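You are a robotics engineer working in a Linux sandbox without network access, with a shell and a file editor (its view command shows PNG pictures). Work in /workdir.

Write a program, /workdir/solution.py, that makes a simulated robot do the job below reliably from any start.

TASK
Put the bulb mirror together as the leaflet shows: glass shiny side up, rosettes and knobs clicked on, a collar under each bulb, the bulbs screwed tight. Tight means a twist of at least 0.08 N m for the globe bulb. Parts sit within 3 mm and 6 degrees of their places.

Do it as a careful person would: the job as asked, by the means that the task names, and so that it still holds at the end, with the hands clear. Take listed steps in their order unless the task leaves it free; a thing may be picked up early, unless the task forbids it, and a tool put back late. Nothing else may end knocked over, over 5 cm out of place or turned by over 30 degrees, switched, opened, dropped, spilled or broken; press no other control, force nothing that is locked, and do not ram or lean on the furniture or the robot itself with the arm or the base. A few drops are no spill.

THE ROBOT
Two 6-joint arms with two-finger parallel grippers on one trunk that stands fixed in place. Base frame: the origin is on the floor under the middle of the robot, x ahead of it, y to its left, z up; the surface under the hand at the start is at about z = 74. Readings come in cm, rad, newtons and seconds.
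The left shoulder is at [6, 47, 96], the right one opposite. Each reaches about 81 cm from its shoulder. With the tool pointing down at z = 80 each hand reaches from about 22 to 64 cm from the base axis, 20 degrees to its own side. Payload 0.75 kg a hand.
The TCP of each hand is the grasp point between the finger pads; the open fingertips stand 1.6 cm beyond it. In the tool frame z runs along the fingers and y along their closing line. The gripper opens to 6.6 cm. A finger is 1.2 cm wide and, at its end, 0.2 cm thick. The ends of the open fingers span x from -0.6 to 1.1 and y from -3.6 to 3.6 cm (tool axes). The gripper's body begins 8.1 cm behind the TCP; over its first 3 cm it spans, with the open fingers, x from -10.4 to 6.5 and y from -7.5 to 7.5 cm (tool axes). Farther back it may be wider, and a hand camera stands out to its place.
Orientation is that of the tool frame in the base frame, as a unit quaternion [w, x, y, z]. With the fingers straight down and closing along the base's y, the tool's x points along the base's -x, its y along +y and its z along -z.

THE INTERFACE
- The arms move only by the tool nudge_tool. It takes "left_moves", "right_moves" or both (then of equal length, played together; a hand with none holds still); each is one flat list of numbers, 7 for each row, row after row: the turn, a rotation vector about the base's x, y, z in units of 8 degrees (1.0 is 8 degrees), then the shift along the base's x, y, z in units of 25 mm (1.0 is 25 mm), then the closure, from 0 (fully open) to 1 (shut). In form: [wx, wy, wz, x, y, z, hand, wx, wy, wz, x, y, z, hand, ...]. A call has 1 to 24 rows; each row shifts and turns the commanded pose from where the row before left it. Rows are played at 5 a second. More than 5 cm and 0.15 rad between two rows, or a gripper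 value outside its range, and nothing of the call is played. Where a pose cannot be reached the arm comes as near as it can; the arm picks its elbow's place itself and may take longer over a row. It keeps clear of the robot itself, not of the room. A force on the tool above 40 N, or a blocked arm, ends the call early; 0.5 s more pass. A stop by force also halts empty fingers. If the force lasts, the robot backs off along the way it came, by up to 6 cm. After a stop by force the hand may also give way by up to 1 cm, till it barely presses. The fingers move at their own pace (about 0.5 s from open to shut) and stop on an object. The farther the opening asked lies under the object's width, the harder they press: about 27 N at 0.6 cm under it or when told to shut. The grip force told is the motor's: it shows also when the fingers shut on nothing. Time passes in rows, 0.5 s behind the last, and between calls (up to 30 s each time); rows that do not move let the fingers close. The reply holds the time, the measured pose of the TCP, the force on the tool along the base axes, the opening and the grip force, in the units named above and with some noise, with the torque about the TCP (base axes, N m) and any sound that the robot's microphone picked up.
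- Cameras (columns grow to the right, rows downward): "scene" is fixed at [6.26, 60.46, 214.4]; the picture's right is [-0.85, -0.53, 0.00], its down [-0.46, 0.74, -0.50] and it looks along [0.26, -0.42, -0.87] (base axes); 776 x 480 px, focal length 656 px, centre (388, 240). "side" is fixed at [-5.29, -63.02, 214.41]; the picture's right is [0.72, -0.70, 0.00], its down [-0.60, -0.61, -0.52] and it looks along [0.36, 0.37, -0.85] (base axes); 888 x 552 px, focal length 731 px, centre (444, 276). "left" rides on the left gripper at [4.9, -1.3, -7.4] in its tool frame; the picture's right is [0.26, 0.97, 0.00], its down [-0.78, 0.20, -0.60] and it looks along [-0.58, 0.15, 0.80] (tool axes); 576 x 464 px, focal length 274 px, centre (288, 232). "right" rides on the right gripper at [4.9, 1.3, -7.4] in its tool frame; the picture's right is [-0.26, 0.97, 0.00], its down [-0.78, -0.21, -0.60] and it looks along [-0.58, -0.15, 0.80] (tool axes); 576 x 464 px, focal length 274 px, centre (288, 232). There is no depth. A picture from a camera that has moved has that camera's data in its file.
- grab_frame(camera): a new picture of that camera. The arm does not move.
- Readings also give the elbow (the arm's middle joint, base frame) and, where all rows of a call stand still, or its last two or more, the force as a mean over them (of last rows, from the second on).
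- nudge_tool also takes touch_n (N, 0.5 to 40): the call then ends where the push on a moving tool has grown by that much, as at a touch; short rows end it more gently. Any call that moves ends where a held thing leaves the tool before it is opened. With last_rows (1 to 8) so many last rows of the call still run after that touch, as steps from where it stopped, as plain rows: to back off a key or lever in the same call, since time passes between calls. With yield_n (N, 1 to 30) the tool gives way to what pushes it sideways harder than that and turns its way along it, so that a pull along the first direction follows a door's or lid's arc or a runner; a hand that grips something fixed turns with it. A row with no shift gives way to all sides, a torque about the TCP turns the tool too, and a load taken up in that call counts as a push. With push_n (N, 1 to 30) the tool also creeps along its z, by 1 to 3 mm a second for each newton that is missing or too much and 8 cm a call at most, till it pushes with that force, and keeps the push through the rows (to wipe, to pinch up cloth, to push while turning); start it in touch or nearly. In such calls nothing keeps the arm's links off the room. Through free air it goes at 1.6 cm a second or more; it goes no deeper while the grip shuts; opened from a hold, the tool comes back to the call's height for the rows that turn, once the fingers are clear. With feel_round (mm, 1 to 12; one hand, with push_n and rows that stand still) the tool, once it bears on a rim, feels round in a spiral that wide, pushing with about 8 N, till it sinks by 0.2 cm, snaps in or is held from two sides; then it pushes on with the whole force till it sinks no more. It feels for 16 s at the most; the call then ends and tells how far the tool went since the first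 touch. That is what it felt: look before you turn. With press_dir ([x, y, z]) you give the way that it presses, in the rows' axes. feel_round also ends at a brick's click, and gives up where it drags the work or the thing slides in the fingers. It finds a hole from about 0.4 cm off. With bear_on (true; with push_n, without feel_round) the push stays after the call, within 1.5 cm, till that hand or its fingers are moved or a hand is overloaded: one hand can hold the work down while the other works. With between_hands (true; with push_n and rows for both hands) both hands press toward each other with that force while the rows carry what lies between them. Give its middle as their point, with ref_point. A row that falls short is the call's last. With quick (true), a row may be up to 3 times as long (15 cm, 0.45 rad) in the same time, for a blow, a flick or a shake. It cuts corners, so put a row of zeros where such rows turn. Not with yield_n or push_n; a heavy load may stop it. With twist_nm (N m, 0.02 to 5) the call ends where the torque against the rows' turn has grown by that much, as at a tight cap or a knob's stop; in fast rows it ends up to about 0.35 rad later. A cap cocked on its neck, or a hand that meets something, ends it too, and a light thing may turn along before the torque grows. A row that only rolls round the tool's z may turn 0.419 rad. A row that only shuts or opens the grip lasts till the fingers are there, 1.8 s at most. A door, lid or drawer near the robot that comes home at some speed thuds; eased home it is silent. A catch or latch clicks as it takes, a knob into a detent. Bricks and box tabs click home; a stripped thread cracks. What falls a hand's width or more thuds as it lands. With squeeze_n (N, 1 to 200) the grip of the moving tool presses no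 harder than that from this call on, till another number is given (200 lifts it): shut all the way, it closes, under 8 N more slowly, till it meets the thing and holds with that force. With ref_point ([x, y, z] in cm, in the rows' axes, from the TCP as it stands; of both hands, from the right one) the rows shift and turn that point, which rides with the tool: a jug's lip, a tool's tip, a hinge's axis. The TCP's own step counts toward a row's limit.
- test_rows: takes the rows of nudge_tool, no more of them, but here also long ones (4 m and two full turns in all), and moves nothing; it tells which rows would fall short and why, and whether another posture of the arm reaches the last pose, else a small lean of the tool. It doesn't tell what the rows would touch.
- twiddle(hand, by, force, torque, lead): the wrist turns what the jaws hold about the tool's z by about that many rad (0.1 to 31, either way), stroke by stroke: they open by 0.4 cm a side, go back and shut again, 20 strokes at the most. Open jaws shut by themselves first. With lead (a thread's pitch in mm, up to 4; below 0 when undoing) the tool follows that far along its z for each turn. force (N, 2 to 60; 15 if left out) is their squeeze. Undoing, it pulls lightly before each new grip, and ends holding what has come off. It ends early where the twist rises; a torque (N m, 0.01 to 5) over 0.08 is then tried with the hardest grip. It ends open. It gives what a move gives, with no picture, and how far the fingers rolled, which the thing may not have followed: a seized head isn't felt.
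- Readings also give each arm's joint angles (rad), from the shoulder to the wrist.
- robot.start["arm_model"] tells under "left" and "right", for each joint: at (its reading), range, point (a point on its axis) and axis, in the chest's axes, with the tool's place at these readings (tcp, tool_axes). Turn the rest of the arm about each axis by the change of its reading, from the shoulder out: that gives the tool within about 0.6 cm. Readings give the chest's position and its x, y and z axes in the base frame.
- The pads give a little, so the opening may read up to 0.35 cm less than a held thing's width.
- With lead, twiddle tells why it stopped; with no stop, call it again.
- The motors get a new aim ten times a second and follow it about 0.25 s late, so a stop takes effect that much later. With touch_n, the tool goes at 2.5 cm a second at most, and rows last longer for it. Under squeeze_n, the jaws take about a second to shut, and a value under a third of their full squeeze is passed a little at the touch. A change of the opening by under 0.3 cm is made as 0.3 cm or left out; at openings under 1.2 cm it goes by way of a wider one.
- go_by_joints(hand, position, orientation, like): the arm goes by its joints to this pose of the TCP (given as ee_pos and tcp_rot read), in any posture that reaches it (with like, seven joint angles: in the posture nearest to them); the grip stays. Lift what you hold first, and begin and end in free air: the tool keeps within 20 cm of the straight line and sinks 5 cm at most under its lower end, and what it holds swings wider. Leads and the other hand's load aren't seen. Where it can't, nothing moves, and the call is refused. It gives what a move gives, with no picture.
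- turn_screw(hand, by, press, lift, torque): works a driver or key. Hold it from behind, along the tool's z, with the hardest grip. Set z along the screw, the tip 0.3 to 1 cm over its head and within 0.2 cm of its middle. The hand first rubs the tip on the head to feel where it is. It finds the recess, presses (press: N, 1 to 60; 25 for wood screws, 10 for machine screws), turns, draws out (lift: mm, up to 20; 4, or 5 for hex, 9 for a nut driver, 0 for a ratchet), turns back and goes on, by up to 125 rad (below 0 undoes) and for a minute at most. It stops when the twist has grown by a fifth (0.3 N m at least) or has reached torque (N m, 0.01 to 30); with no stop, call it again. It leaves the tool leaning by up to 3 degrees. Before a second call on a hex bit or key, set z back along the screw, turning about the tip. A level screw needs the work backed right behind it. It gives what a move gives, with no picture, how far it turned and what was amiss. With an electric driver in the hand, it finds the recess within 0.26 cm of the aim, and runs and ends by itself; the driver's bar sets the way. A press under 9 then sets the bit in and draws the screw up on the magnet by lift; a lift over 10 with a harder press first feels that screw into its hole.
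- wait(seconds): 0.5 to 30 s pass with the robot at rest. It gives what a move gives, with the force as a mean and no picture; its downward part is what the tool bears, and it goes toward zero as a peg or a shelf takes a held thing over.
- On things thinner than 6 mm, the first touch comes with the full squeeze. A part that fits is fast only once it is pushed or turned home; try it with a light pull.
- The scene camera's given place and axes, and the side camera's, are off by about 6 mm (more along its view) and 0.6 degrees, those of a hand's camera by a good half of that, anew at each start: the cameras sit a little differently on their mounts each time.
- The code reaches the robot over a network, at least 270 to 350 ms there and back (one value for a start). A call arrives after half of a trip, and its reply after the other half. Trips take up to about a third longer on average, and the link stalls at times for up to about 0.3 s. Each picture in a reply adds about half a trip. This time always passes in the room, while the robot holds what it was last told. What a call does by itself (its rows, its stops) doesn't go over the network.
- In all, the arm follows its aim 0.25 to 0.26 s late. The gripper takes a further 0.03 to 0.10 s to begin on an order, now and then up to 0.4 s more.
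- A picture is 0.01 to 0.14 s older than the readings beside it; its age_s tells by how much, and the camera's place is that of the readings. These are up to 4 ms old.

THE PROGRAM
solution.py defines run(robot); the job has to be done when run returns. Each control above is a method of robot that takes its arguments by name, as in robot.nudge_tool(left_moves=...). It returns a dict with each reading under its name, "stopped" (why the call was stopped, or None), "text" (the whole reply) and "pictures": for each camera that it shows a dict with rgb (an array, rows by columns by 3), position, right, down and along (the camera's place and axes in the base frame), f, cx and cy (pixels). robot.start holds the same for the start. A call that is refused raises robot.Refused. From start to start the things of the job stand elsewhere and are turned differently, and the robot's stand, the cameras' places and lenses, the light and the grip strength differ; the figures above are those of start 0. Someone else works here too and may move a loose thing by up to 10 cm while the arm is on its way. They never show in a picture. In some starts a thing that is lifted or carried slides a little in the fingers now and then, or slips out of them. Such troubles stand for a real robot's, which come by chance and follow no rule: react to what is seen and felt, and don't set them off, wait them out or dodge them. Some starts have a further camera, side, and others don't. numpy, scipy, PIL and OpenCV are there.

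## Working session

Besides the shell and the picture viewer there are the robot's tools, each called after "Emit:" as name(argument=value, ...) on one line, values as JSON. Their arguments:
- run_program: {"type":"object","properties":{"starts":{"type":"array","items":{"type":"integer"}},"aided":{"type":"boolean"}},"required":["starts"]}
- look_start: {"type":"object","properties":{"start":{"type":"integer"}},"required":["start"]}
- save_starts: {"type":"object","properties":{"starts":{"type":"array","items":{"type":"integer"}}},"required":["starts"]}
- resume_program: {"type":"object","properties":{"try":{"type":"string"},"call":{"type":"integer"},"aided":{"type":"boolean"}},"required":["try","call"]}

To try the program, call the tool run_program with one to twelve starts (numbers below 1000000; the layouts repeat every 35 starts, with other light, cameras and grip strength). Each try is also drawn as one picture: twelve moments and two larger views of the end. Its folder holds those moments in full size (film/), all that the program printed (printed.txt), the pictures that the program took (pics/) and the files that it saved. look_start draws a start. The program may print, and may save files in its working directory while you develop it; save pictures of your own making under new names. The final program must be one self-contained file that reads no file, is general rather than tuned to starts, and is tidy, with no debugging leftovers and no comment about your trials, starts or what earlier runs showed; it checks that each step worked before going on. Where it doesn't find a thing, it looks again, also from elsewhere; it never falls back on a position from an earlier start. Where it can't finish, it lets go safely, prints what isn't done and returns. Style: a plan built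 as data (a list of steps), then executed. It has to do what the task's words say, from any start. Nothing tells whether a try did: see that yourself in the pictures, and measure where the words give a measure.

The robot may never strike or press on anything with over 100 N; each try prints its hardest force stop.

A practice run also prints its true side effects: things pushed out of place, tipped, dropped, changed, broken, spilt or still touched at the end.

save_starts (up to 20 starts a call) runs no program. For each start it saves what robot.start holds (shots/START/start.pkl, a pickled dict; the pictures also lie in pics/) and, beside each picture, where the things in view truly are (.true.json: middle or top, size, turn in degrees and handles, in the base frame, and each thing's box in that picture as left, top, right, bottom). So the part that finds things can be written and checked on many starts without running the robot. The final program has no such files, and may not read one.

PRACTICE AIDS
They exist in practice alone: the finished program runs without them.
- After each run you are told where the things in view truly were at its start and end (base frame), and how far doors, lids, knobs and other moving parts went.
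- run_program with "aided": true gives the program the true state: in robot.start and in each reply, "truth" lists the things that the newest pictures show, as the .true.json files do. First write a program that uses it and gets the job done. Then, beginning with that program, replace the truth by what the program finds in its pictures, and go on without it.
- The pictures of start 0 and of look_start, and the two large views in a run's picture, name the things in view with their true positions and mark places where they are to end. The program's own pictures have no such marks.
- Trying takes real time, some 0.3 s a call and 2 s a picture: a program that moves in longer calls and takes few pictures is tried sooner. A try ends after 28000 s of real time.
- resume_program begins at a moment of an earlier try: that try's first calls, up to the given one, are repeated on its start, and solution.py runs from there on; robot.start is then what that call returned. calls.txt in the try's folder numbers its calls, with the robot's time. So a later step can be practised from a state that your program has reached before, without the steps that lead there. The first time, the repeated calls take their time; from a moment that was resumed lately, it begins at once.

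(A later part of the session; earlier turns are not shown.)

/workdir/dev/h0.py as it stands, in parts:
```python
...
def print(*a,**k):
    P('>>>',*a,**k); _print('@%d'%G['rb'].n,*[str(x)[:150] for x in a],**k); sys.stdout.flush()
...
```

```bash
cd /workdir; python3 - <<'E'
import glob,json
pics=sorted((int(p.split('/')[-1].split('_')[0]),p.split('/')[-1]) for p in glob.glob('runs/058_start888/pics/*.png') if not p.split('/')[-1].startswith('000'))
calls=[l.split() for l in open('runs/058_start888/calls.txt')]
g=[c for c in calls if c[-1]=='grab_frame']
for (n,p),c in zip(pics,g):
    if 430<n<470: print(p,c)
i=[int(c[0]) for (n,p),c in zip(pics,g) if n==439][0]
print(*[' '.join(c) for c in calls[i-3:i+22]],sep='\n')
E
cat dev/src/b_arm.py
```

```text
437_right.png ['390', '744.6', 's', 'grab_frame']
439_right.png ['392', '751.6', 's', 'grab_frame']
446_right.png ['398', '760.6', 's', 'grab_frame']
457_left.png ['409', '783.9', 's', 'grab_frame']
460_right.png ['412', '793.0', 's', 'grab_frame']
462_right.png ['414', '796.4', 's', 'grab_frame']
465_right.png ['416', '800.2', 's', 'grab_frame']
467_right.png ['418', '805.1', 's', 'grab_frame']
469_right.png ['420', '809.5', 's', 'grab_frame']
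390 744.6 s grab_frame
391 751.3 s nudge_tool
392 751.6 s grab_frame
393 753.7 s nudge_tool
394 755.0 s nudge_tool
395 756.8 s nudge_tool
396 758.3 s nudge_tool
397 760.3 s nudge_tool
398 760.6 s grab_frame
399 762.7 s nudge_tool
400 764.8 s nudge_tool
401 768.0 s nudge_tool
402 769.3 s nudge_tool
403 770.9 s nudge_tool
404 773.0 s nudge_tool
405 774.8 s nudge_tool
406 775.9 s go_by_joints
407 778.9 s nudge_tool
408 783.6 s nudge_tool
409 783.9 s grab_frame
410 789.0 s nudge_tool
411 792.7 s nudge_tool
412 793.0 s grab_frame
413 796.1 s nudge_tool
414 796.4 s grab_frame

# ---------------------------------------------------------------- the arms

JOINTS = [0, 1, 3, 4, 5, 6]
ELBOW_CRANK = 0.1974
STRETCHED = np.array([0, 1.15, .6, 0, .5, 0])
OPENING = 6.6
SLACK = np.array([4.6, 3.0, 5.5, 2.5, 2.5, 4.0]) / 1000
SLACK_PER_NM = np.array([0.0, 1.3, 0.0, 0.0, 0.0, 0.0]) / 1000
STICKING = np.array([2.5, 4.0, 6.0, 5.0, 6.0, 5.0]) / 1000
GIVE_PER_NM = np.array([12.0, 4.0, 5.0, 12.0, 6.0, 20.0]) / 1000
SAG_PER_NM = np.array([0.0, 2.6, 2.7, 0.0, 4.0, 0.0]) / 1000


class Arm:
    """Kinematics and motion of one arm. Joint angles are those of a right arm; a left one is mirrored."""

    def __init__(self, robot, name):
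        self.robot, self.name = robot, name
        model = robot.start["arm_model"][name]
        points = np.array(model["point"])
        self.side = 1 if name == "left" else -1
        self.mirror = np.array([-self.side, 1, 1, -self.side, 1, -self.side])
        self.shoulder = points[1] + robot.start["chest position"]
        self.upper, self.fore = norm(points[3] - points[1]), norm(points[5] - points[3])
        self.hand = norm(np.array(model["tcp"]) - points[5])
        self.limits = np.array(model["range"])[JOINTS]
        self.errors = np.zeros(21)
        self.closure = 0.0
        self.astray = False
        self.heard = ""
        self.load = None
        self.read(robot.start)
        self.command = self.joints.copy()
        self.bias = -self.sag(self.joints)

    def read(self, reply):
        quaternion = np.roll(reply[self.name + "_tcp_rot"], -1)
        self.reading = Pose(reply[self.name + "_ee_pos"], Rotation.from_quat(quaternion).as_matrix())
        self.joints = np.array(reply[self.name + "_joint angles"])[JOINTS] * self.mirror
        for _ in range(2):
            miss = self.forward(self.joints).step_to(self.reading) / [.02, .02, .02, .001, .001, .001]
            rate = self.jacobian(self.joints) / np.array([.02, .02, .02, .001, .001, .001])[:, None]
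            self.joints = self.joints + np.linalg.solve(rate.T @ rate + np.eye(6) / .003 ** 2, rate.T @ miss)
        self.width = reply[self.name + "_width"]
        self.twist = reply[self.name + "_moment"][2]

    def links(self, q):
        """Elbow, wrist, the forearm's axes and the tool's axes at these joint angles."""
        waist = rot_z(q[0])
        elbow = self.shoulder + waist @ rot_y(q[1] + ELBOW_CRANK)[:, 2] * self.upper
        forearm = waist @ rot_y(q[1] + q[2]) @ rot_z(q[3])
        return elbow, elbow + forearm[:, 2] * self.fore, forearm, forearm @ rot_y(q[4]) @ rot_z(q[5])

    def forward(self, q):
        _, wrist, _, R = self.links(q)
        return Pose(wrist + R[:, 2] * self.hand, R)

    def jacobian(self, q):
        elbow, wrist, forearm, R = self.links(q)
        across = rot_z(q[0])[:, 1]
        axes = np.array([UP, across, across, forearm[:, 2], forearm[:, 1], R[:, 2]])
        levers = wrist + R[:, 2] * self.hand - np.array([self.shoulder, self.shoulder, elbow, wrist, wrist, wrist])
        return np.vstack([np.cross(axes, levers).T, axes.T])

    def inverse(self, pose):
        """Joint angles for a pose or an array of poses, with the wrist bent forward; nan where out of reach."""
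        x, y, z = np.moveaxis(pose.p - pose.R[..., 2] * self.hand - self.shoulder, -1, 0)
        cosine = (x * x + y * y + z * z - self.upper ** 2 - self.fore ** 2) / (2 * self.upper * self.fore)
        bend, waist = np.arccos(np.where(abs(cosine) < 1, cosine, np.nan)), np.arctan2(y, x)
        pitch = np.arctan2(np.hypot(x, y), z) - np.arctan2(self.fore * np.sin(bend), self.upper + self.fore * cosine)
        M = (rot_z(waist) @ rot_y(pitch + bend)).swapaxes(-1, -2) @ pose.R
        return np.stack([waist, pitch - ELBOW_CRANK, bend + ELBOW_CRANK, np.arctan2(M[..., 1, 2], M[..., 0, 2]),
                         np.arccos(np.clip(M[..., 2, 2], -1, 1)), np.arctan2(M[..., 2, 1], -M[..., 2, 0])], -1)

    def strain(self, poses):
        """How awkward each of these poses is for the arm; infinite where it is out of the question."""
        q = self.inverse(self.base_error(self.errors).inverse() @ poses)
        readings = q - self.joint_errors(STRETCHED, self.errors)
        rooms = np.minimum(readings - self.limits[:, 0], self.limits[:, 1] - readings)
        shares = np.array([ramp(q[..., 2] - ELBOW_CRANK, .75, .25), ramp(q[..., 4], .6, .12),
                           ramp(rooms[..., 1], .15, .02), ramp(rooms[..., 2:].min(-1), .5, .13)])
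        cost = np.tensordot([4, 6, 3, 3], shares ** 2, 1) + .2 * q[..., 3] ** 2 + .08 * q[..., 5] ** 2
        return np.where(np.all(shares < 1, axis=0), cost, np.inf)

    def weight_torques(self, q):
        """What the arm's own weight puts on its joints, in N m."""
        elbow, wrist, forearm, R = self.links(q)
        out = level(q[0])
        masses = np.array([(self.shoulder + elbow) / 2, (elbow + wrist) / 2, wrist + R[:, 2] * 7])
        hand_arm = np.cross(masses[2] - wrist, -UP)
        return 0.088 * np.array([0, (masses - self.shoulder).sum(0) @ out, (masses[1:] - elbow).sum(0) @ out,
                                 hand_arm @ forearm[:, 2], hand_arm @ forearm[:, 1], 0])

    def sag(self, q):
        return -SAG_PER_NM * self.weight_torques(q)

    def slack(self, q):
        """How far each joint trails its command for its friction."""
        return SLACK + SLACK_PER_NM * abs(self.weight_torques(q))

    @property
    def tension(self):
        return self.command - self.joints - self.sag(self.joints) - self.bias

    def joint_errors(self, q, errors):
        return errors[:6] + np.array([0, errors[6], errors[7], errors[8], errors[8], 0]) * self.weight_torques(q)

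    def base_error(self, errors):
        R = rot(errors[12:15])
        return Pose(self.shoulder + errors[9:12] - R @ self.shoulder, R)

    def true_pose(self, q, errors=None):
        """Where the tool really is when the motors read q."""
        errors = self.errors if errors is None else errors
        return self.base_error(errors) @ self.forward(q + self.joint_errors(q, errors))

    @property
    def pose(self):
        return self.true_pose(self.joints)

    def postures(self, pose):
        """All motor readings at which the tool really has this pose."""
        q = self.inverse(self.base_error(self.errors).inverse() @ pose)
        flipped = np.array([*q[:3], wrap(q[3] + np.pi), -q[4], wrap(q[5] + np.pi)])
        found = [q - self.joint_errors(q, self.errors) for q in (q, flipped) if q[2] > ELBOW_CRANK + .12]
        return [q for q in found if np.all(q > self.limits[:, 0]) and np.all(q < self.limits[:, 1])]

    def solve(self, pose, near=None):
        """The posture nearest to the given one, or else the one with the wrist bent forward; None if there is none."""
        return min(self.postures(pose), default=None,
                   key=lambda q: -q[4] if near is None else abs(q - near)[3:] @ (2, 1, .5))

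    def rows(self, commands):
        """The rows that take the commanded pose through these joint commands."""
        poses = [self.forward(q) for q in (self.command, *commands)]
        steps = [a.step_to(b) for a, b in zip(poses, poses[1:])]
        return np.array([[*(step[3:] / (8 * DEG)), *(step[:3] / 2.5), self.closure] for step in steps])

    def resync(self):
        """After the robot has moved the commanded pose by itself, takes it to be where the arm rests."""
        self.command = self.joints + self.sag(self.joints)
        self.bias, self.astray = np.zeros(6), True

    def commands_for(self, path):
        """Joint commands for a dense list of joint angles, allowing for sag and friction, and the slack they end with."""
        commands, anchor, slack = [self.command], self.joints, np.zeros(6)
        for q in path:
            moving = abs(q - anchor) > .0004
            slack = np.where(moving, np.sign(q - anchor) * self.slack(q), slack)
            anchor = np.where(moving, q, anchor)
            command = q + self.sag(q) + self.bias + slack
            command[2] = max(command[2], ELBOW_CRANK + .08)
            commands.append(np.clip(command, self.limits[:, 0] + .005, self.limits[:, 1] - .005))
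        return np.array(commands), slack

    def clock(self, commands, speed):
        """How many rows have passed at each of these commands."""
        poses = [self.forward(c) for c in commands]
        steps = np.array([a.step_to(b) for a, b in zip(poses, poses[1:])])
        cost = np.max([np.linalg.norm(steps[:, :3], axis=1) / min(4.5, speed / 5),
                       np.linalg.norm(steps[:, 3:], axis=1) / min(.125, speed / 60),
                       abs(np.diff(commands, axis=0)).max(1) / .25], axis=0)
        return np.concatenate([[0], np.cumsum(cost + 1e-6)])

    def learn_bias(self, slack):
        """Puts down to the model what a joint's tension differs from its slack, or exceeds what it can stick at."""
        tension, most = self.tension, self.slack(self.joints) + STICKING
        self.bias = self.bias + np.where(slack, .6 * (tension - slack), tension - np.clip(tension, -most, most))

    def follow(self, path, speed=20.0, **options):
        return follow({self: path}, speed, **options)

    def line(self, start, end, near):
        """Joint angles along the straight way between two poses, or None if the arm cannot keep to it."""
        step = start.step_to(end)
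        count = int(max(norm(step[:3]) / 1.5, norm(step[3:]) / .08)) + 1
        path = []
        for share in np.arange(1, count + 1) / count:
            q = self.solve(start.moved(step * share), near)
            if q is None or abs(q - near).max() > .7:
                return None
            path.append(q)
            near = q
        return path

    def chain(self, poses, q):
        """Joint angles from q along straight ways through these poses, or None."""
        path = [q]
        for start, end in zip(poses, poses[1:]):
            piece = self.line(start, end, path[-1])
            if piece is None:
                return None
            path += piece
        return path

    def move(self, *poses, speed=20.0, **options):
        path = self.chain([self.pose, *poses], self.joints)
        if path is None:
            raise Trouble(f"the {self.name} arm cannot reach {np.round(poses[-1].p)}")
        return self.follow(path[1:], speed, **options)

    def sweep(self, q, speed=20.0, **options):
        return self.follow(blend(self.joints, q), speed, **options)

    def point_rates(self, point, q):
        """How a point of the tool's frame moves with each joint."""
        rates = self.jacobian(q)
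        return rates[:3] + np.cross(rates[3:].T, self.true_pose(q).R @ point).T

    def creeping(self, point, target):
        """Joint angles that take a point of the tool's frame to a target nearby, by the three joints that do it most finely."""
        q, path, start = self.joints.copy(), [], self.pose(point)
        for goal in np.linspace(start, target, int(norm(target - start) / .2) + 3)[1:]:
            q[:3] += np.linalg.solve(self.point_rates(point, q)[:, :3], goal - self.true_pose(q)(point))
            path.append(q.copy())

    def creep(self, point, target, speed=4.0, **options):
        return self.follow(self.creeping(point, target), speed, **options)

    def hover(self, point, place, gap):
        """Brings a point of the tool's frame about a gap over a place to which a dip will take it."""
        for _ in range(7):
            rates = self.point_rates(point, self.joints)[:, :3]
            turns = np.linalg.solve(rates, place + rates[:, 1] * gap / rates[2, 1] - self.pose(point))
            miss, sinking = rates[:, ::2] @ turns[::2], rates[2, 1] * turns[1]
            turns[1] *= not -.5 < sinking < .25
            if not turns[1] and norm((miss - rates[:, 1] * miss[2] / rates[2, 1])) < .11:
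                break
            self.follow(blend(self.joints, self.joints + np.pad(turns, (0, 3))), 5)

    def dip(self, point, z):
        """Lowers or lifts a point of the tool's frame with the shoulder alone, so that it does not slide where it is stopped."""
        turn = (z - self.pose(point)[2]) / self.point_rates(point, self.joints)[2, 1]
        return self.follow(blend(self.joints, self.joints + np.eye(6)[1] * turn), 4, loaded=True)

    def lean_on(self, point, force):
        """Adds this much force (N) at a point of the tool's frame to what the tool presses with."""
        change = GIVE_PER_NM * (self.point_rates(point, self.joints).T @ force) / 100
        rows = self.rows([self.command + change * share for share in (.5, 1)])
        self.command = self.command + change
        return play({self: rows})

    def relax(self):
        """Stops pressing, without moving."""
        command = self.joints + self.sag(self.joints) + self.bias
        rows = self.rows([(self.command + command) / 2, command])
        self.command = command
        return play({self: rows})

    def aim(self, point, target, within=.15, tries=2):
        """Creeps until a point of the tool's frame is at a target, more closely across than up and down."""
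        for _ in range(tries):
            if norm((self.pose(point) - target) * (1, 1, .4)) < within:
                break
            self.creep(point, target)

    def jump(self, q):
        """Goes to these joint angles by the robot's own way through free air, if it finds one."""
        command = q + self.sag(q)
        pose, like = self.forward(command), np.zeros(7)
        like[JOINTS] = command * self.mirror
        turn = np.roll(Rotation.from_matrix(pose.R).as_quat(), 1)
        with suppress(self.robot.Refused):
            self.read(self.robot.go_by_joints(hand=self.name, position=pose.p.tolist(), orientation=turn.tolist(),
                                              like=like.tolist()))
            self.command, self.bias, self.astray = command, np.zeros(6), False

    def grip(self, width, squeeze=None):
        self.closure = float(np.clip(1 - width / OPENING, 0, 1))
        options = {} if squeeze is None else {"squeeze_n": squeeze}
        return play({self: self.rows([self.command] * (1 if squeeze is None else 3))}, **options)


def blend(start, end):
    """Joint angles in even steps between two postures."""
    return list(np.linspace(start, end, int(abs(end - start).max() / .05) + 2)[1:])


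def play(rows, **options):
    """Plays rows on one arm or on both together and returns the last reply; a stop is a Trouble."""
    arms = list(rows)
    for first in range(0, len(rows[arms[0]]), 24):
        moves = {arm.name + "_moves": rows[arm][first:first + 24].ravel().tolist() for arm in arms}
        reply = arms[0].robot.nudge_tool(**moves, **options)
        for arm in arms:
            arm.read(reply)
            arm.heard += reply.get("heard", "")
            if reply["stopped"] or "out of reach" in reply["text"]:
                arm.resync()
        if reply["stopped"]:
            raise Trouble(reply["stopped"])
    return reply


def follow(paths, speed, loaded=False, **options):
    """Takes one arm, or both in step, along dense lists of joint angles."""
    plans = {arm: arm.commands_for(path) for arm, path in paths.items()}
    clocks = {arm: arm.clock(plan[0], speed) for arm, plan in plans.items()}
    needed = max(clock[-1] for clock in clocks.values())
    shares = np.ones(int(np.ceil(needed)) + (2 if needed > 2.5 else 0))
    if len(shares) > 3:
        shares[[0, -2, -1]] = .55, .7, .3
    shares = np.cumsum(shares) / shares.sum()
    rows = {arm: arm.rows(np.column_stack([np.interp(shares * clock[-1], clock, joint) for joint in plans[arm][0].T]))
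            for arm, clock in clocks.items()}
    for arm, plan in plans.items():
        arm.command = plan[0][-1]
    reply = play(rows, **options)
    for arm, (_, slack) in plans.items():
        if not loaded:
            arm.learn_bias(slack)
    return reply
```

```bash
cd /workdir/dev; cat src/a_base.py | sed -n '95,260p'; cat src/e_table.py
```

```text
        return Pose(self.p + (self.R @ other.p[..., None])[..., 0], self.R @ other.R)

    def __call__(self, points):
        return np.asarray(points) @ self.R.swapaxes(-1, -2) + (self.p[..., None, :] if self.p.ndim > 1 else self.p)

    def __getitem__(self, index):
        return Pose(self.p[index], self.R[index])

    def inverse(self):
        return Pose(-self.R.T @ self.p, self.R.T)

    def shifted(self, shift):
        return Pose(self.p + shift, self.R)

    def moved(self, step):
        return Pose(self.p + step[:3], rot(step[3:]) @ self.R)

    def step_to(self, other):
        return np.concatenate([other.p - self.p, turn_of(other.R @ self.R.T)])


def pose_with(point, place, R):
    """The pose with this rotation that puts one of its own points at a place."""
    return Pose(place - R @ point, R)


def stacked(poses):
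    return Pose([pose.p for pose in poses], [pose.R for pose in poses])


def ring(radius, z, centre=(0, 0), count=32):
    a = np.linspace(0, 2 * np.pi, count, endpoint=False)
    return np.column_stack([centre[0] + radius * np.cos(a), centre[1] + radius * np.sin(a), np.full(count, z)])


def lathe(profile, centre=(0, 0), count=32):
    return np.vstack([ring(radius, z, centre, count) for radius, z in profile])


def box(xs, ys, zs):
    return np.array(list(itertools.product(xs, ys, zs)), float)


# ---------------------------------------------------------------- the kit's measures

TABLE_Z = 74.0
MAT_Z, MAT_HALF = 74.8, (15.4, 10.35)
PLATE_Z = 77.22
PLATE_HALF = (14.5, 18.0)
SOCKET_Z, SOCKET_R = 79.4, 1.22
SOCKETS = [(u, v) for u in (11.0, 2.5, -6.0) for v in (14.8, -14.8)]
SEAT_Z, WALL_Z = 78.4, 78.8
GLASS_U, GLASS_HALF, GLASS_THICK, GLASS_RACK_Z = 2.5, 9.5, 0.4, 76.6
CORNERS = [(1, 1), (1, -1), (-1, 1), (-1, -1)]
PIN_OFFSET = 10.1
PINS = [(GLASS_U + a * PIN_OFFSET, b * PIN_OFFSET) for a, b in CORNERS]
SHAFTS = [(-12.0, 4.5), (-12.0, -4.5)]

RACK_RAILS = [box((-7.6, 7.6), (y - 1, y + 1), (MAT_Z, GLASS_RACK_Z)) for y in (-4.75, 4.75)]
GLOBE_Z, GLOBE_R, THREAD_PITCH = 5.45, 2.25, .3
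LYING_TILT = 71 * DEG
GLOBE_PROFILE = [(GLOBE_R * np.cos(a), GLOBE_Z + GLOBE_R * np.sin(a)) for a in np.linspace(-90, 90, 17) * DEG]
ROSETTE_PROFILE = [(1.5, 0), (1.5, .9), (1.4, 1.09), (1.15, 1.25), (.7, 1.38), (.1, 1.44)]
KNOB_PROFILE = [(1.4, 0), (1.4, 1.76), (1.26, 1.9)]


class Kind:
    """A turned part: convex pieces given as (radius, height) profiles, and the shade in which it stands out.

    Its rim is an edge that shows inside its outline. The pads take it at grip_z over its base,
    with the fingertips no lower than tip_z.
    """

    def __init__(self, name, shade, pieces, middle, rim=None, grip_z=0.0, tip_z=0.0):
        self.name, self.shade, self.grip_z, self.tip_z = name, shade, grip_z, tip_z
        self.solids = [lathe(piece) for piece in pieces]
        self.radius, self.height = np.vstack(pieces).max(0)
        self.rim = ring(*rim, count=48) if rim else np.zeros((0, 3))
        self.middle = np.array([0, 0, middle])
        self.ball = self.radius if pieces[0] is GLOBE_PROFILE else (self.radius + np.hypot(self.radius, middle)) / 2


BULB = Kind("bulb", "white", [GLOBE_PROFILE, [(.69, 2.15), (1.69, 4.1)], [(.25, 0), (.68, .58), (.68, 2.15)]], GLOBE_Z)
GLOBE = Kind("globe", "white", [GLOBE_PROFILE], GLOBE_Z)
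COLLAR = Kind("collar", "gold", [[(2.1, 0), (2.1, 2.2)]], 1.1, (2.1, 2.2), 1.35, .4)
ROSETTE = Kind("rosette", "gold", [ROSETTE_PROFILE], .65, (1.5, .9), .55, .15)
WHITE_KNOB = Kind("white knob", "white", [KNOB_PROFILE], .95, KNOB_PROFILE[-1], 1.1, .45)
ORANGE_KNOB = Kind("orange knob", "orange", [KNOB_PROFILE], .95, KNOB_PROFILE[-1], 1.1, .45)
SOCKET = Kind("socket", "white", [[(SOCKET_R, 0), (SOCKET_R, SOCKET_Z - PLATE_Z)]], 1.1, None, 1.3, .6)
STAND = Kind("stand", "brown", [[(1.38, 0), (1.38, 1.8)]], .9, (1.38, 1.8))


@dataclass(frozen=True)
class Slot:
    """A place on the frame for a part, whose base first touches there at the height top and is home at home.

    The part may be let go as far as slack over its home; one that clicks has to be pushed there.
    """
    kind: Kind
    at: tuple
    top: float
    home: float
    slack: float = .2
    clicks: bool = True

    def pose(self, frame):
        return Pose(frame((*self.at, self.home)))


ROSETTE_SLOTS = [Slot(ROSETTE, at, 79.6, WALL_Z) for at in PINS]
COLLAR_SLOTS = [Slot(COLLAR, at, SOCKET_Z, PLATE_Z, .8, False) for at in SOCKETS]
BULB_SLOTS = [Slot(BULB, at, SOCKET_Z, 78.35, .4, False) for at in SOCKETS]
KNOB_SLOTS = [Slot(WHITE_KNOB, SHAFTS[0], 78.3, PLATE_Z), Slot(ORANGE_KNOB, SHAFTS[1], 78.3, PLATE_Z)]
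ALL_SLOTS = ROSETTE_SLOTS + COLLAR_SLOTS + BULB_SLOTS + KNOB_SLOTS
TIGHT_Z = 77.45


@dataclass(eq=False)
class Part:
    """A part at a pose; match tells how well the pictures bear that out."""
    kind: Kind
    pose: Pose
    match: float = 1.0

    @property
    def centre(self):
        return self.pose(self.kind.middle)

    @property
    def axis(self):
        return self.pose.R[:, 2]

    @property
    def solids(self):
        return [self.pose(solid) for solid in self.kind.solids]

    def seen_from(self, pose):
        """The same part in the frame in which its own frame has this pose."""
        return Part(self.kind, pose @ self.pose, self.match)


def part_at(kind, centre, axis=UP):
    return Part(kind, Pose(centre - unit(axis) * kind.middle[2], swing(UP, axis)))


# ---------------------------------------------------------------- the table and what is on it

CELL = .25
XS, YS = np.arange(10, 100, CELL), np.arange(-85, 85, CELL)
GRID = np.stack([*np.meshgrid(XS, YS, indexing="ij"), np.zeros((len(XS), len(YS)))], -1)
GAPS = np.array([0, .25, .5, .75, 1.0, 1.5, 2.25], np.float32)
TRUNK_X, BIN_Z, LEAFLET_Z = 13.5, 83.0, 103.0
GLASS_BOX = box(*[(-GLASS_HALF, GLASS_HALF)] * 2, (-GLASS_THICK / 2, GLASS_THICK / 2))
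GLASS_HOME = Pose((GLASS_U, 0, SEAT_Z + GLASS_THICK / 2))
FRAME_SOLIDS = [box(*[(-half, half) for half in PLATE_HALF], (TABLE_Z, PLATE_Z)), *SOCKET_SOLIDS, *sum(SEAT_SOLIDS, []),
                *(ring(.35, 79.6, at) for at in PINS), *(ring(.35, 78.3, at) for at in SHAFTS)]


def cells(points):
    return (points[..., :2] - (XS[0], YS[0])) / CELL


def stamp(heights, solid):
    """Raises a map of heights to the top of a convex solid."""
    at = cells(solid)[:, ::-1]
    low, high = np.maximum(np.floor(at.min(0)), 0).astype(int), np.maximum(at.max(0) + 2, 0).astype(int)
    patch = heights[low[1]:high[1], low[0]:high[0]]
    if patch.size:
        canvas, levels = np.zeros(patch.shape, np.float32), np.round(solid[:, 2] / .2)
        for layer in np.unique(levels):
            hull = cv2.convexHull((at[levels >= layer] - low).astype(np.float32))
            cv2.fillConvexPoly(canvas, (hull * 8).round().astype(np.int32), float(solid[levels == layer, 2].max()), shift=3)
        np.maximum(patch, canvas, out=patch)


class Ground:
    """A map of heights that tells how much room there is round points."""

    def __init__(self, floor, solids):
        self.heights = floor.copy()
        for solid in solids:
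            stamp(self.heights, solid)
        self.layers = np.stack([cv2.dilate(self.heights, disc(gap / CELL)) for gap in GAPS], -1)

    def around(self, points):
        """The greatest height within each of the gaps of these points."""
        at = np.clip(cells(points).round().astype(int), 0, np.array(self.heights.shape) - 1)
        return self.layers[at[..., 0], at[..., 1]]

    def room(self, points, weight=1.0):
        """The gap to the nearest thing, with gaps below the points multiplied by weight."""
        return np.minimum(GAPS, (points[..., 2:] - self.around(points)) * weight).max(-1)


def votes(views, shade, limit, z, blur):
    """For each cell, the share of the pictures in which it has a shade, and the number that show it."""
    total, weight = np.zeros((2, len(XS), len(YS)), np.float32)
    for view in views:
        top, seen = view.from_above(view.shades[shade], z, XS, YS)
        total, weight = total + (top > limit) * seen, weight + seen
    total, weight = (cv2.GaussianBlur(image, (0, 0), blur / CELL) for image in (total, weight))
    return total / (weight + .02), weight


def find_mat(grey):
    """The corners of a mat, from a map that is 1 where the table is covered and -1 where it is bare."""
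    reach, best = np.arange(-20, 20.1, CELL), (-np.inf, None)
    grid = np.stack(np.meshgrid(reach, reach, indexing="ij"), -1)
    for turn in np.arange(-20, 20.5) * DEG:
        pattern = ramp((abs(grid @ rot_z(turn)[:2, :2]) - MAT_HALF).max(-1), CELL / 2, -CELL / 2)
        scores = cv2.matchTemplate(grey.astype(np.float32), pattern.astype(np.float32), cv2.TM_CCORR)
        i, j = np.unravel_index(scores.argmax(), scores.shape)
        best = max(best, (scores[i, j], Pose((XS[i] - reach[0], YS[j] - reach[0], 0), rot_z(turn))), key=lambda entry: entry[0])
    return best[1](box(*[(-half, half) for half in MAT_HALF], (MAT_Z,)))


def map_floor(views, frame, covers):
    """The heights of what stays put: the table, the mats, the bins, the leaflet and the robot's trunk."""
    views = [view.without(covers + [frame(solid) for solid in FRAME_SOLIDS]) for view in views]
    floor = np.full(GRID.shape[:2], TABLE_Z, np.float32)
    u, v = np.moveaxis(frame.inverse()(GRID)[..., :2], -1, 0)
    share, count = votes(views, "wood", 80, MAT_Z, .2)
    grey = (1 - 2 * share) * np.minimum(count, 1) * (abs(u) < 22)
    for side in (1, -1):
        stamp(floor, find_mat(np.where((side * v > PLATE_HALF[1]) & (side * v < 50), grey, -.2)))
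    share, count = votes(views, "wood", 80, TABLE_Z + 1, .2)
    taken = (share < .25) & (count > 1.5) & (floor < MAT_Z - .1) & (u < 34) & (abs(v) < 64) \
        & ((u > 17.5) | (abs(v) > 45) & (u > -6))
    count, labels = cv2.connectedComponents(cv2.morphologyEx(taken.astype(np.uint8), cv2.MORPH_OPEN, disc(3)))
    for patch in (labels == label for label in range(1, count)):
        inside = cv2.dilate(patch.astype(np.uint8), disc(2))
        if patch.sum() * CELL ** 2 < 40:
            continue
        if abs(v[patch]).min() < 10:
            behind = u - np.polyval(np.polyfit(*front_edge(u[patch], v[patch]), 1), v)
            top = np.maximum.accumulate(inside, 0) * np.clip(TABLE_Z + 4 * (behind + 1), TABLE_Z, LEAFLET_Z)
        else:
            outward = slice(None, None, 1 if v[patch].mean() > 0 else -1)
            top = np.maximum.accumulate(inside[:, outward], 1)[:, outward] * BIN_Z
        floor = np.maximum(floor, top).astype(np.float32)
    floor[XS < TRUNK_X] = 110
    return floor


def front_edge(u, v):
    """Places across a patch, and where it begins at each."""
    strips = np.linspace(-11, 11, 9)
    return strips, [u[abs(v - strip) < 2].min(initial=40) for strip in strips]


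class Table:
    """What is known of the things: those lying about in the base frame, those on the mirror by their slots.

    placed gives the height of the part in each slot; fast holds the slots whose parts have clicked or are tight;
    strokes lists for each bulb's slot how far it was turned and with what twist.
    """

    def __init__(self, eyes):
        self.eyes = eyes
        self.floor = np.full(GRID.shape[:2], BIN_Z, np.float32)
        self.loose = []
        self.placed = {}
        self.fast = set()
        self.strokes = {slot: [] for slot in BULB_SLOTS}
        self.loose_glass = self.rack = None
        self.glass_seated = False

    @property
    def glass(self):
        return self.eyes.frame @ GLASS_HOME if self.glass_seated else self.loose_glass

    def glass_solids(self):
        return [] if self.glass is None else [self.glass(GLASS_BOX)]

    def has_glass_on_frame(self):
        return self.glass is not None and norm(self.glass.p - self.eyes.frame(GLASS_HOME.p)) < 6

    def missing(self, kind):
        return [slot for slot in ALL_SLOTS if slot.kind is kind and slot not in self.placed]

    def vacate(self, slot):
        del self.placed[slot]
        self.strokes[slot] = []

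    def make_fast(self, slot):
        self.placed[slot] = TIGHT_Z if slot.kind is BULB else slot.home
        self.fast.add(slot)

    def mounted(self):
        """The parts on the mirror."""
        return [Part(slot.kind, Pose(self.eyes.frame((*slot.at, z)))) for slot, z in self.placed.items()]

    def solids(self, without=None):
        """Everything but the frame itself, less a part and whatever is at its place."""
        parts = [part for part in self.loose + self.mounted()
                 if without is None or part.kind is not without.kind or norm(part.centre - without.centre) > 1.5]
        return [solid for part in parts for solid in part.solids] + self.glass_solids()

    def at_rest(self, part):
        """A part that is seen nearly upright, set square onto what it stands on."""
        if angle_between(part.axis, UP) > 7 * DEG:
            return part
        heights = self.floor.copy()
        for solid in [self.eyes.frame(FRAME_SOLIDS[0])] + self.glass_solids():
            stamp(heights, solid)
        at = np.clip(cells(part.pose(ring(.3, 0, count=8))).round().astype(int), 0, np.array(heights.shape) - 1)
        floor = heights[at[:, 0], at[:, 1]].max()
        z = floor if abs(floor - part.pose.p[2]) < .7 else part.pose.p[2]
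        return Part(part.kind, Pose((*part.centre[:2], z)), part.match)

    def assume_floor(self):
        """Until the table has been mapped, takes everything on it to be as high as it could be."""
        u, v = np.moveaxis(self.eyes.frame.inverse()(GRID)[..., :2], -1, 0)
        tall = (GRID[..., 0] < TRUNK_X) | (u > 19) & (abs(v) < 24)
        self.floor = np.where(tall, LEAFLET_Z, BIN_Z).astype(np.float32)

    def landmarks(self, view, held):
        """The frame's white and golden marks, each with the picture less what covers them."""
        frame, mounted = self.eyes.frame, dict(zip(self.placed, self.mounted()))
        white, holes, tops = sum(SEAT_SOLIDS, []), [], []
        for socket, hole, collar, bulb in zip(SOCKET_SOLIDS, SOCKET_HOLES, COLLAR_SLOTS, BULB_SLOTS):
            if bulb in self.fast:
                white = white + Part(BULB, Pose((*bulb.at, TIGHT_Z))).solids[:2]
            elif bulb not in self.placed:
                white = white + [ring(SOCKET_R, SOCKET_Z, bulb.at) if collar in self.placed else socket]
                holes.append(hole)
                tops.append(frame(ring(SOCKET_R, SOCKET_Z, bulb.at)))

        def solids_in(slots):
            return [solid for slot in slots if slot in mounted for solid in mounted[slot].solids]

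        unsure = solids_in(slot for slot in mounted if slot.kind is not COLLAR and slot not in self.fast)
        view = view.without([solid for part in self.loose + held for solid in part.solids] + self.glass_solids() + unsure, 4)
        whites = view.without(solids_in(ROSETTE_SLOTS + KNOB_SLOTS), 4)
        whites.hidden |= view.mask(solids_in(COLLAR_SLOTS), 3) & ~view.mask(tops, 2)
        faces = [lathe(ROSETTE_PROFILE[1:]) + (*slot.at, slot.home) for slot in ROSETTE_SLOTS if slot in self.fast] \
            + [COLLAR.rim + (*slot.at, slot.home) for slot in COLLAR_SLOTS if slot in self.placed]
        return [Marks(whites, "white", white, holes), Marks(view.without(solids_in(BULB_SLOTS), 4), "brass", faces, play=.07)]

    def ground(self, without=None):
        rails = [] if self.rack is None else [self.rack(rail) for rail in RACK_RAILS]
        return Ground(self.floor, [self.eyes.frame(solid) for solid in FRAME_SOLIDS] + rails + self.solids(without))
```

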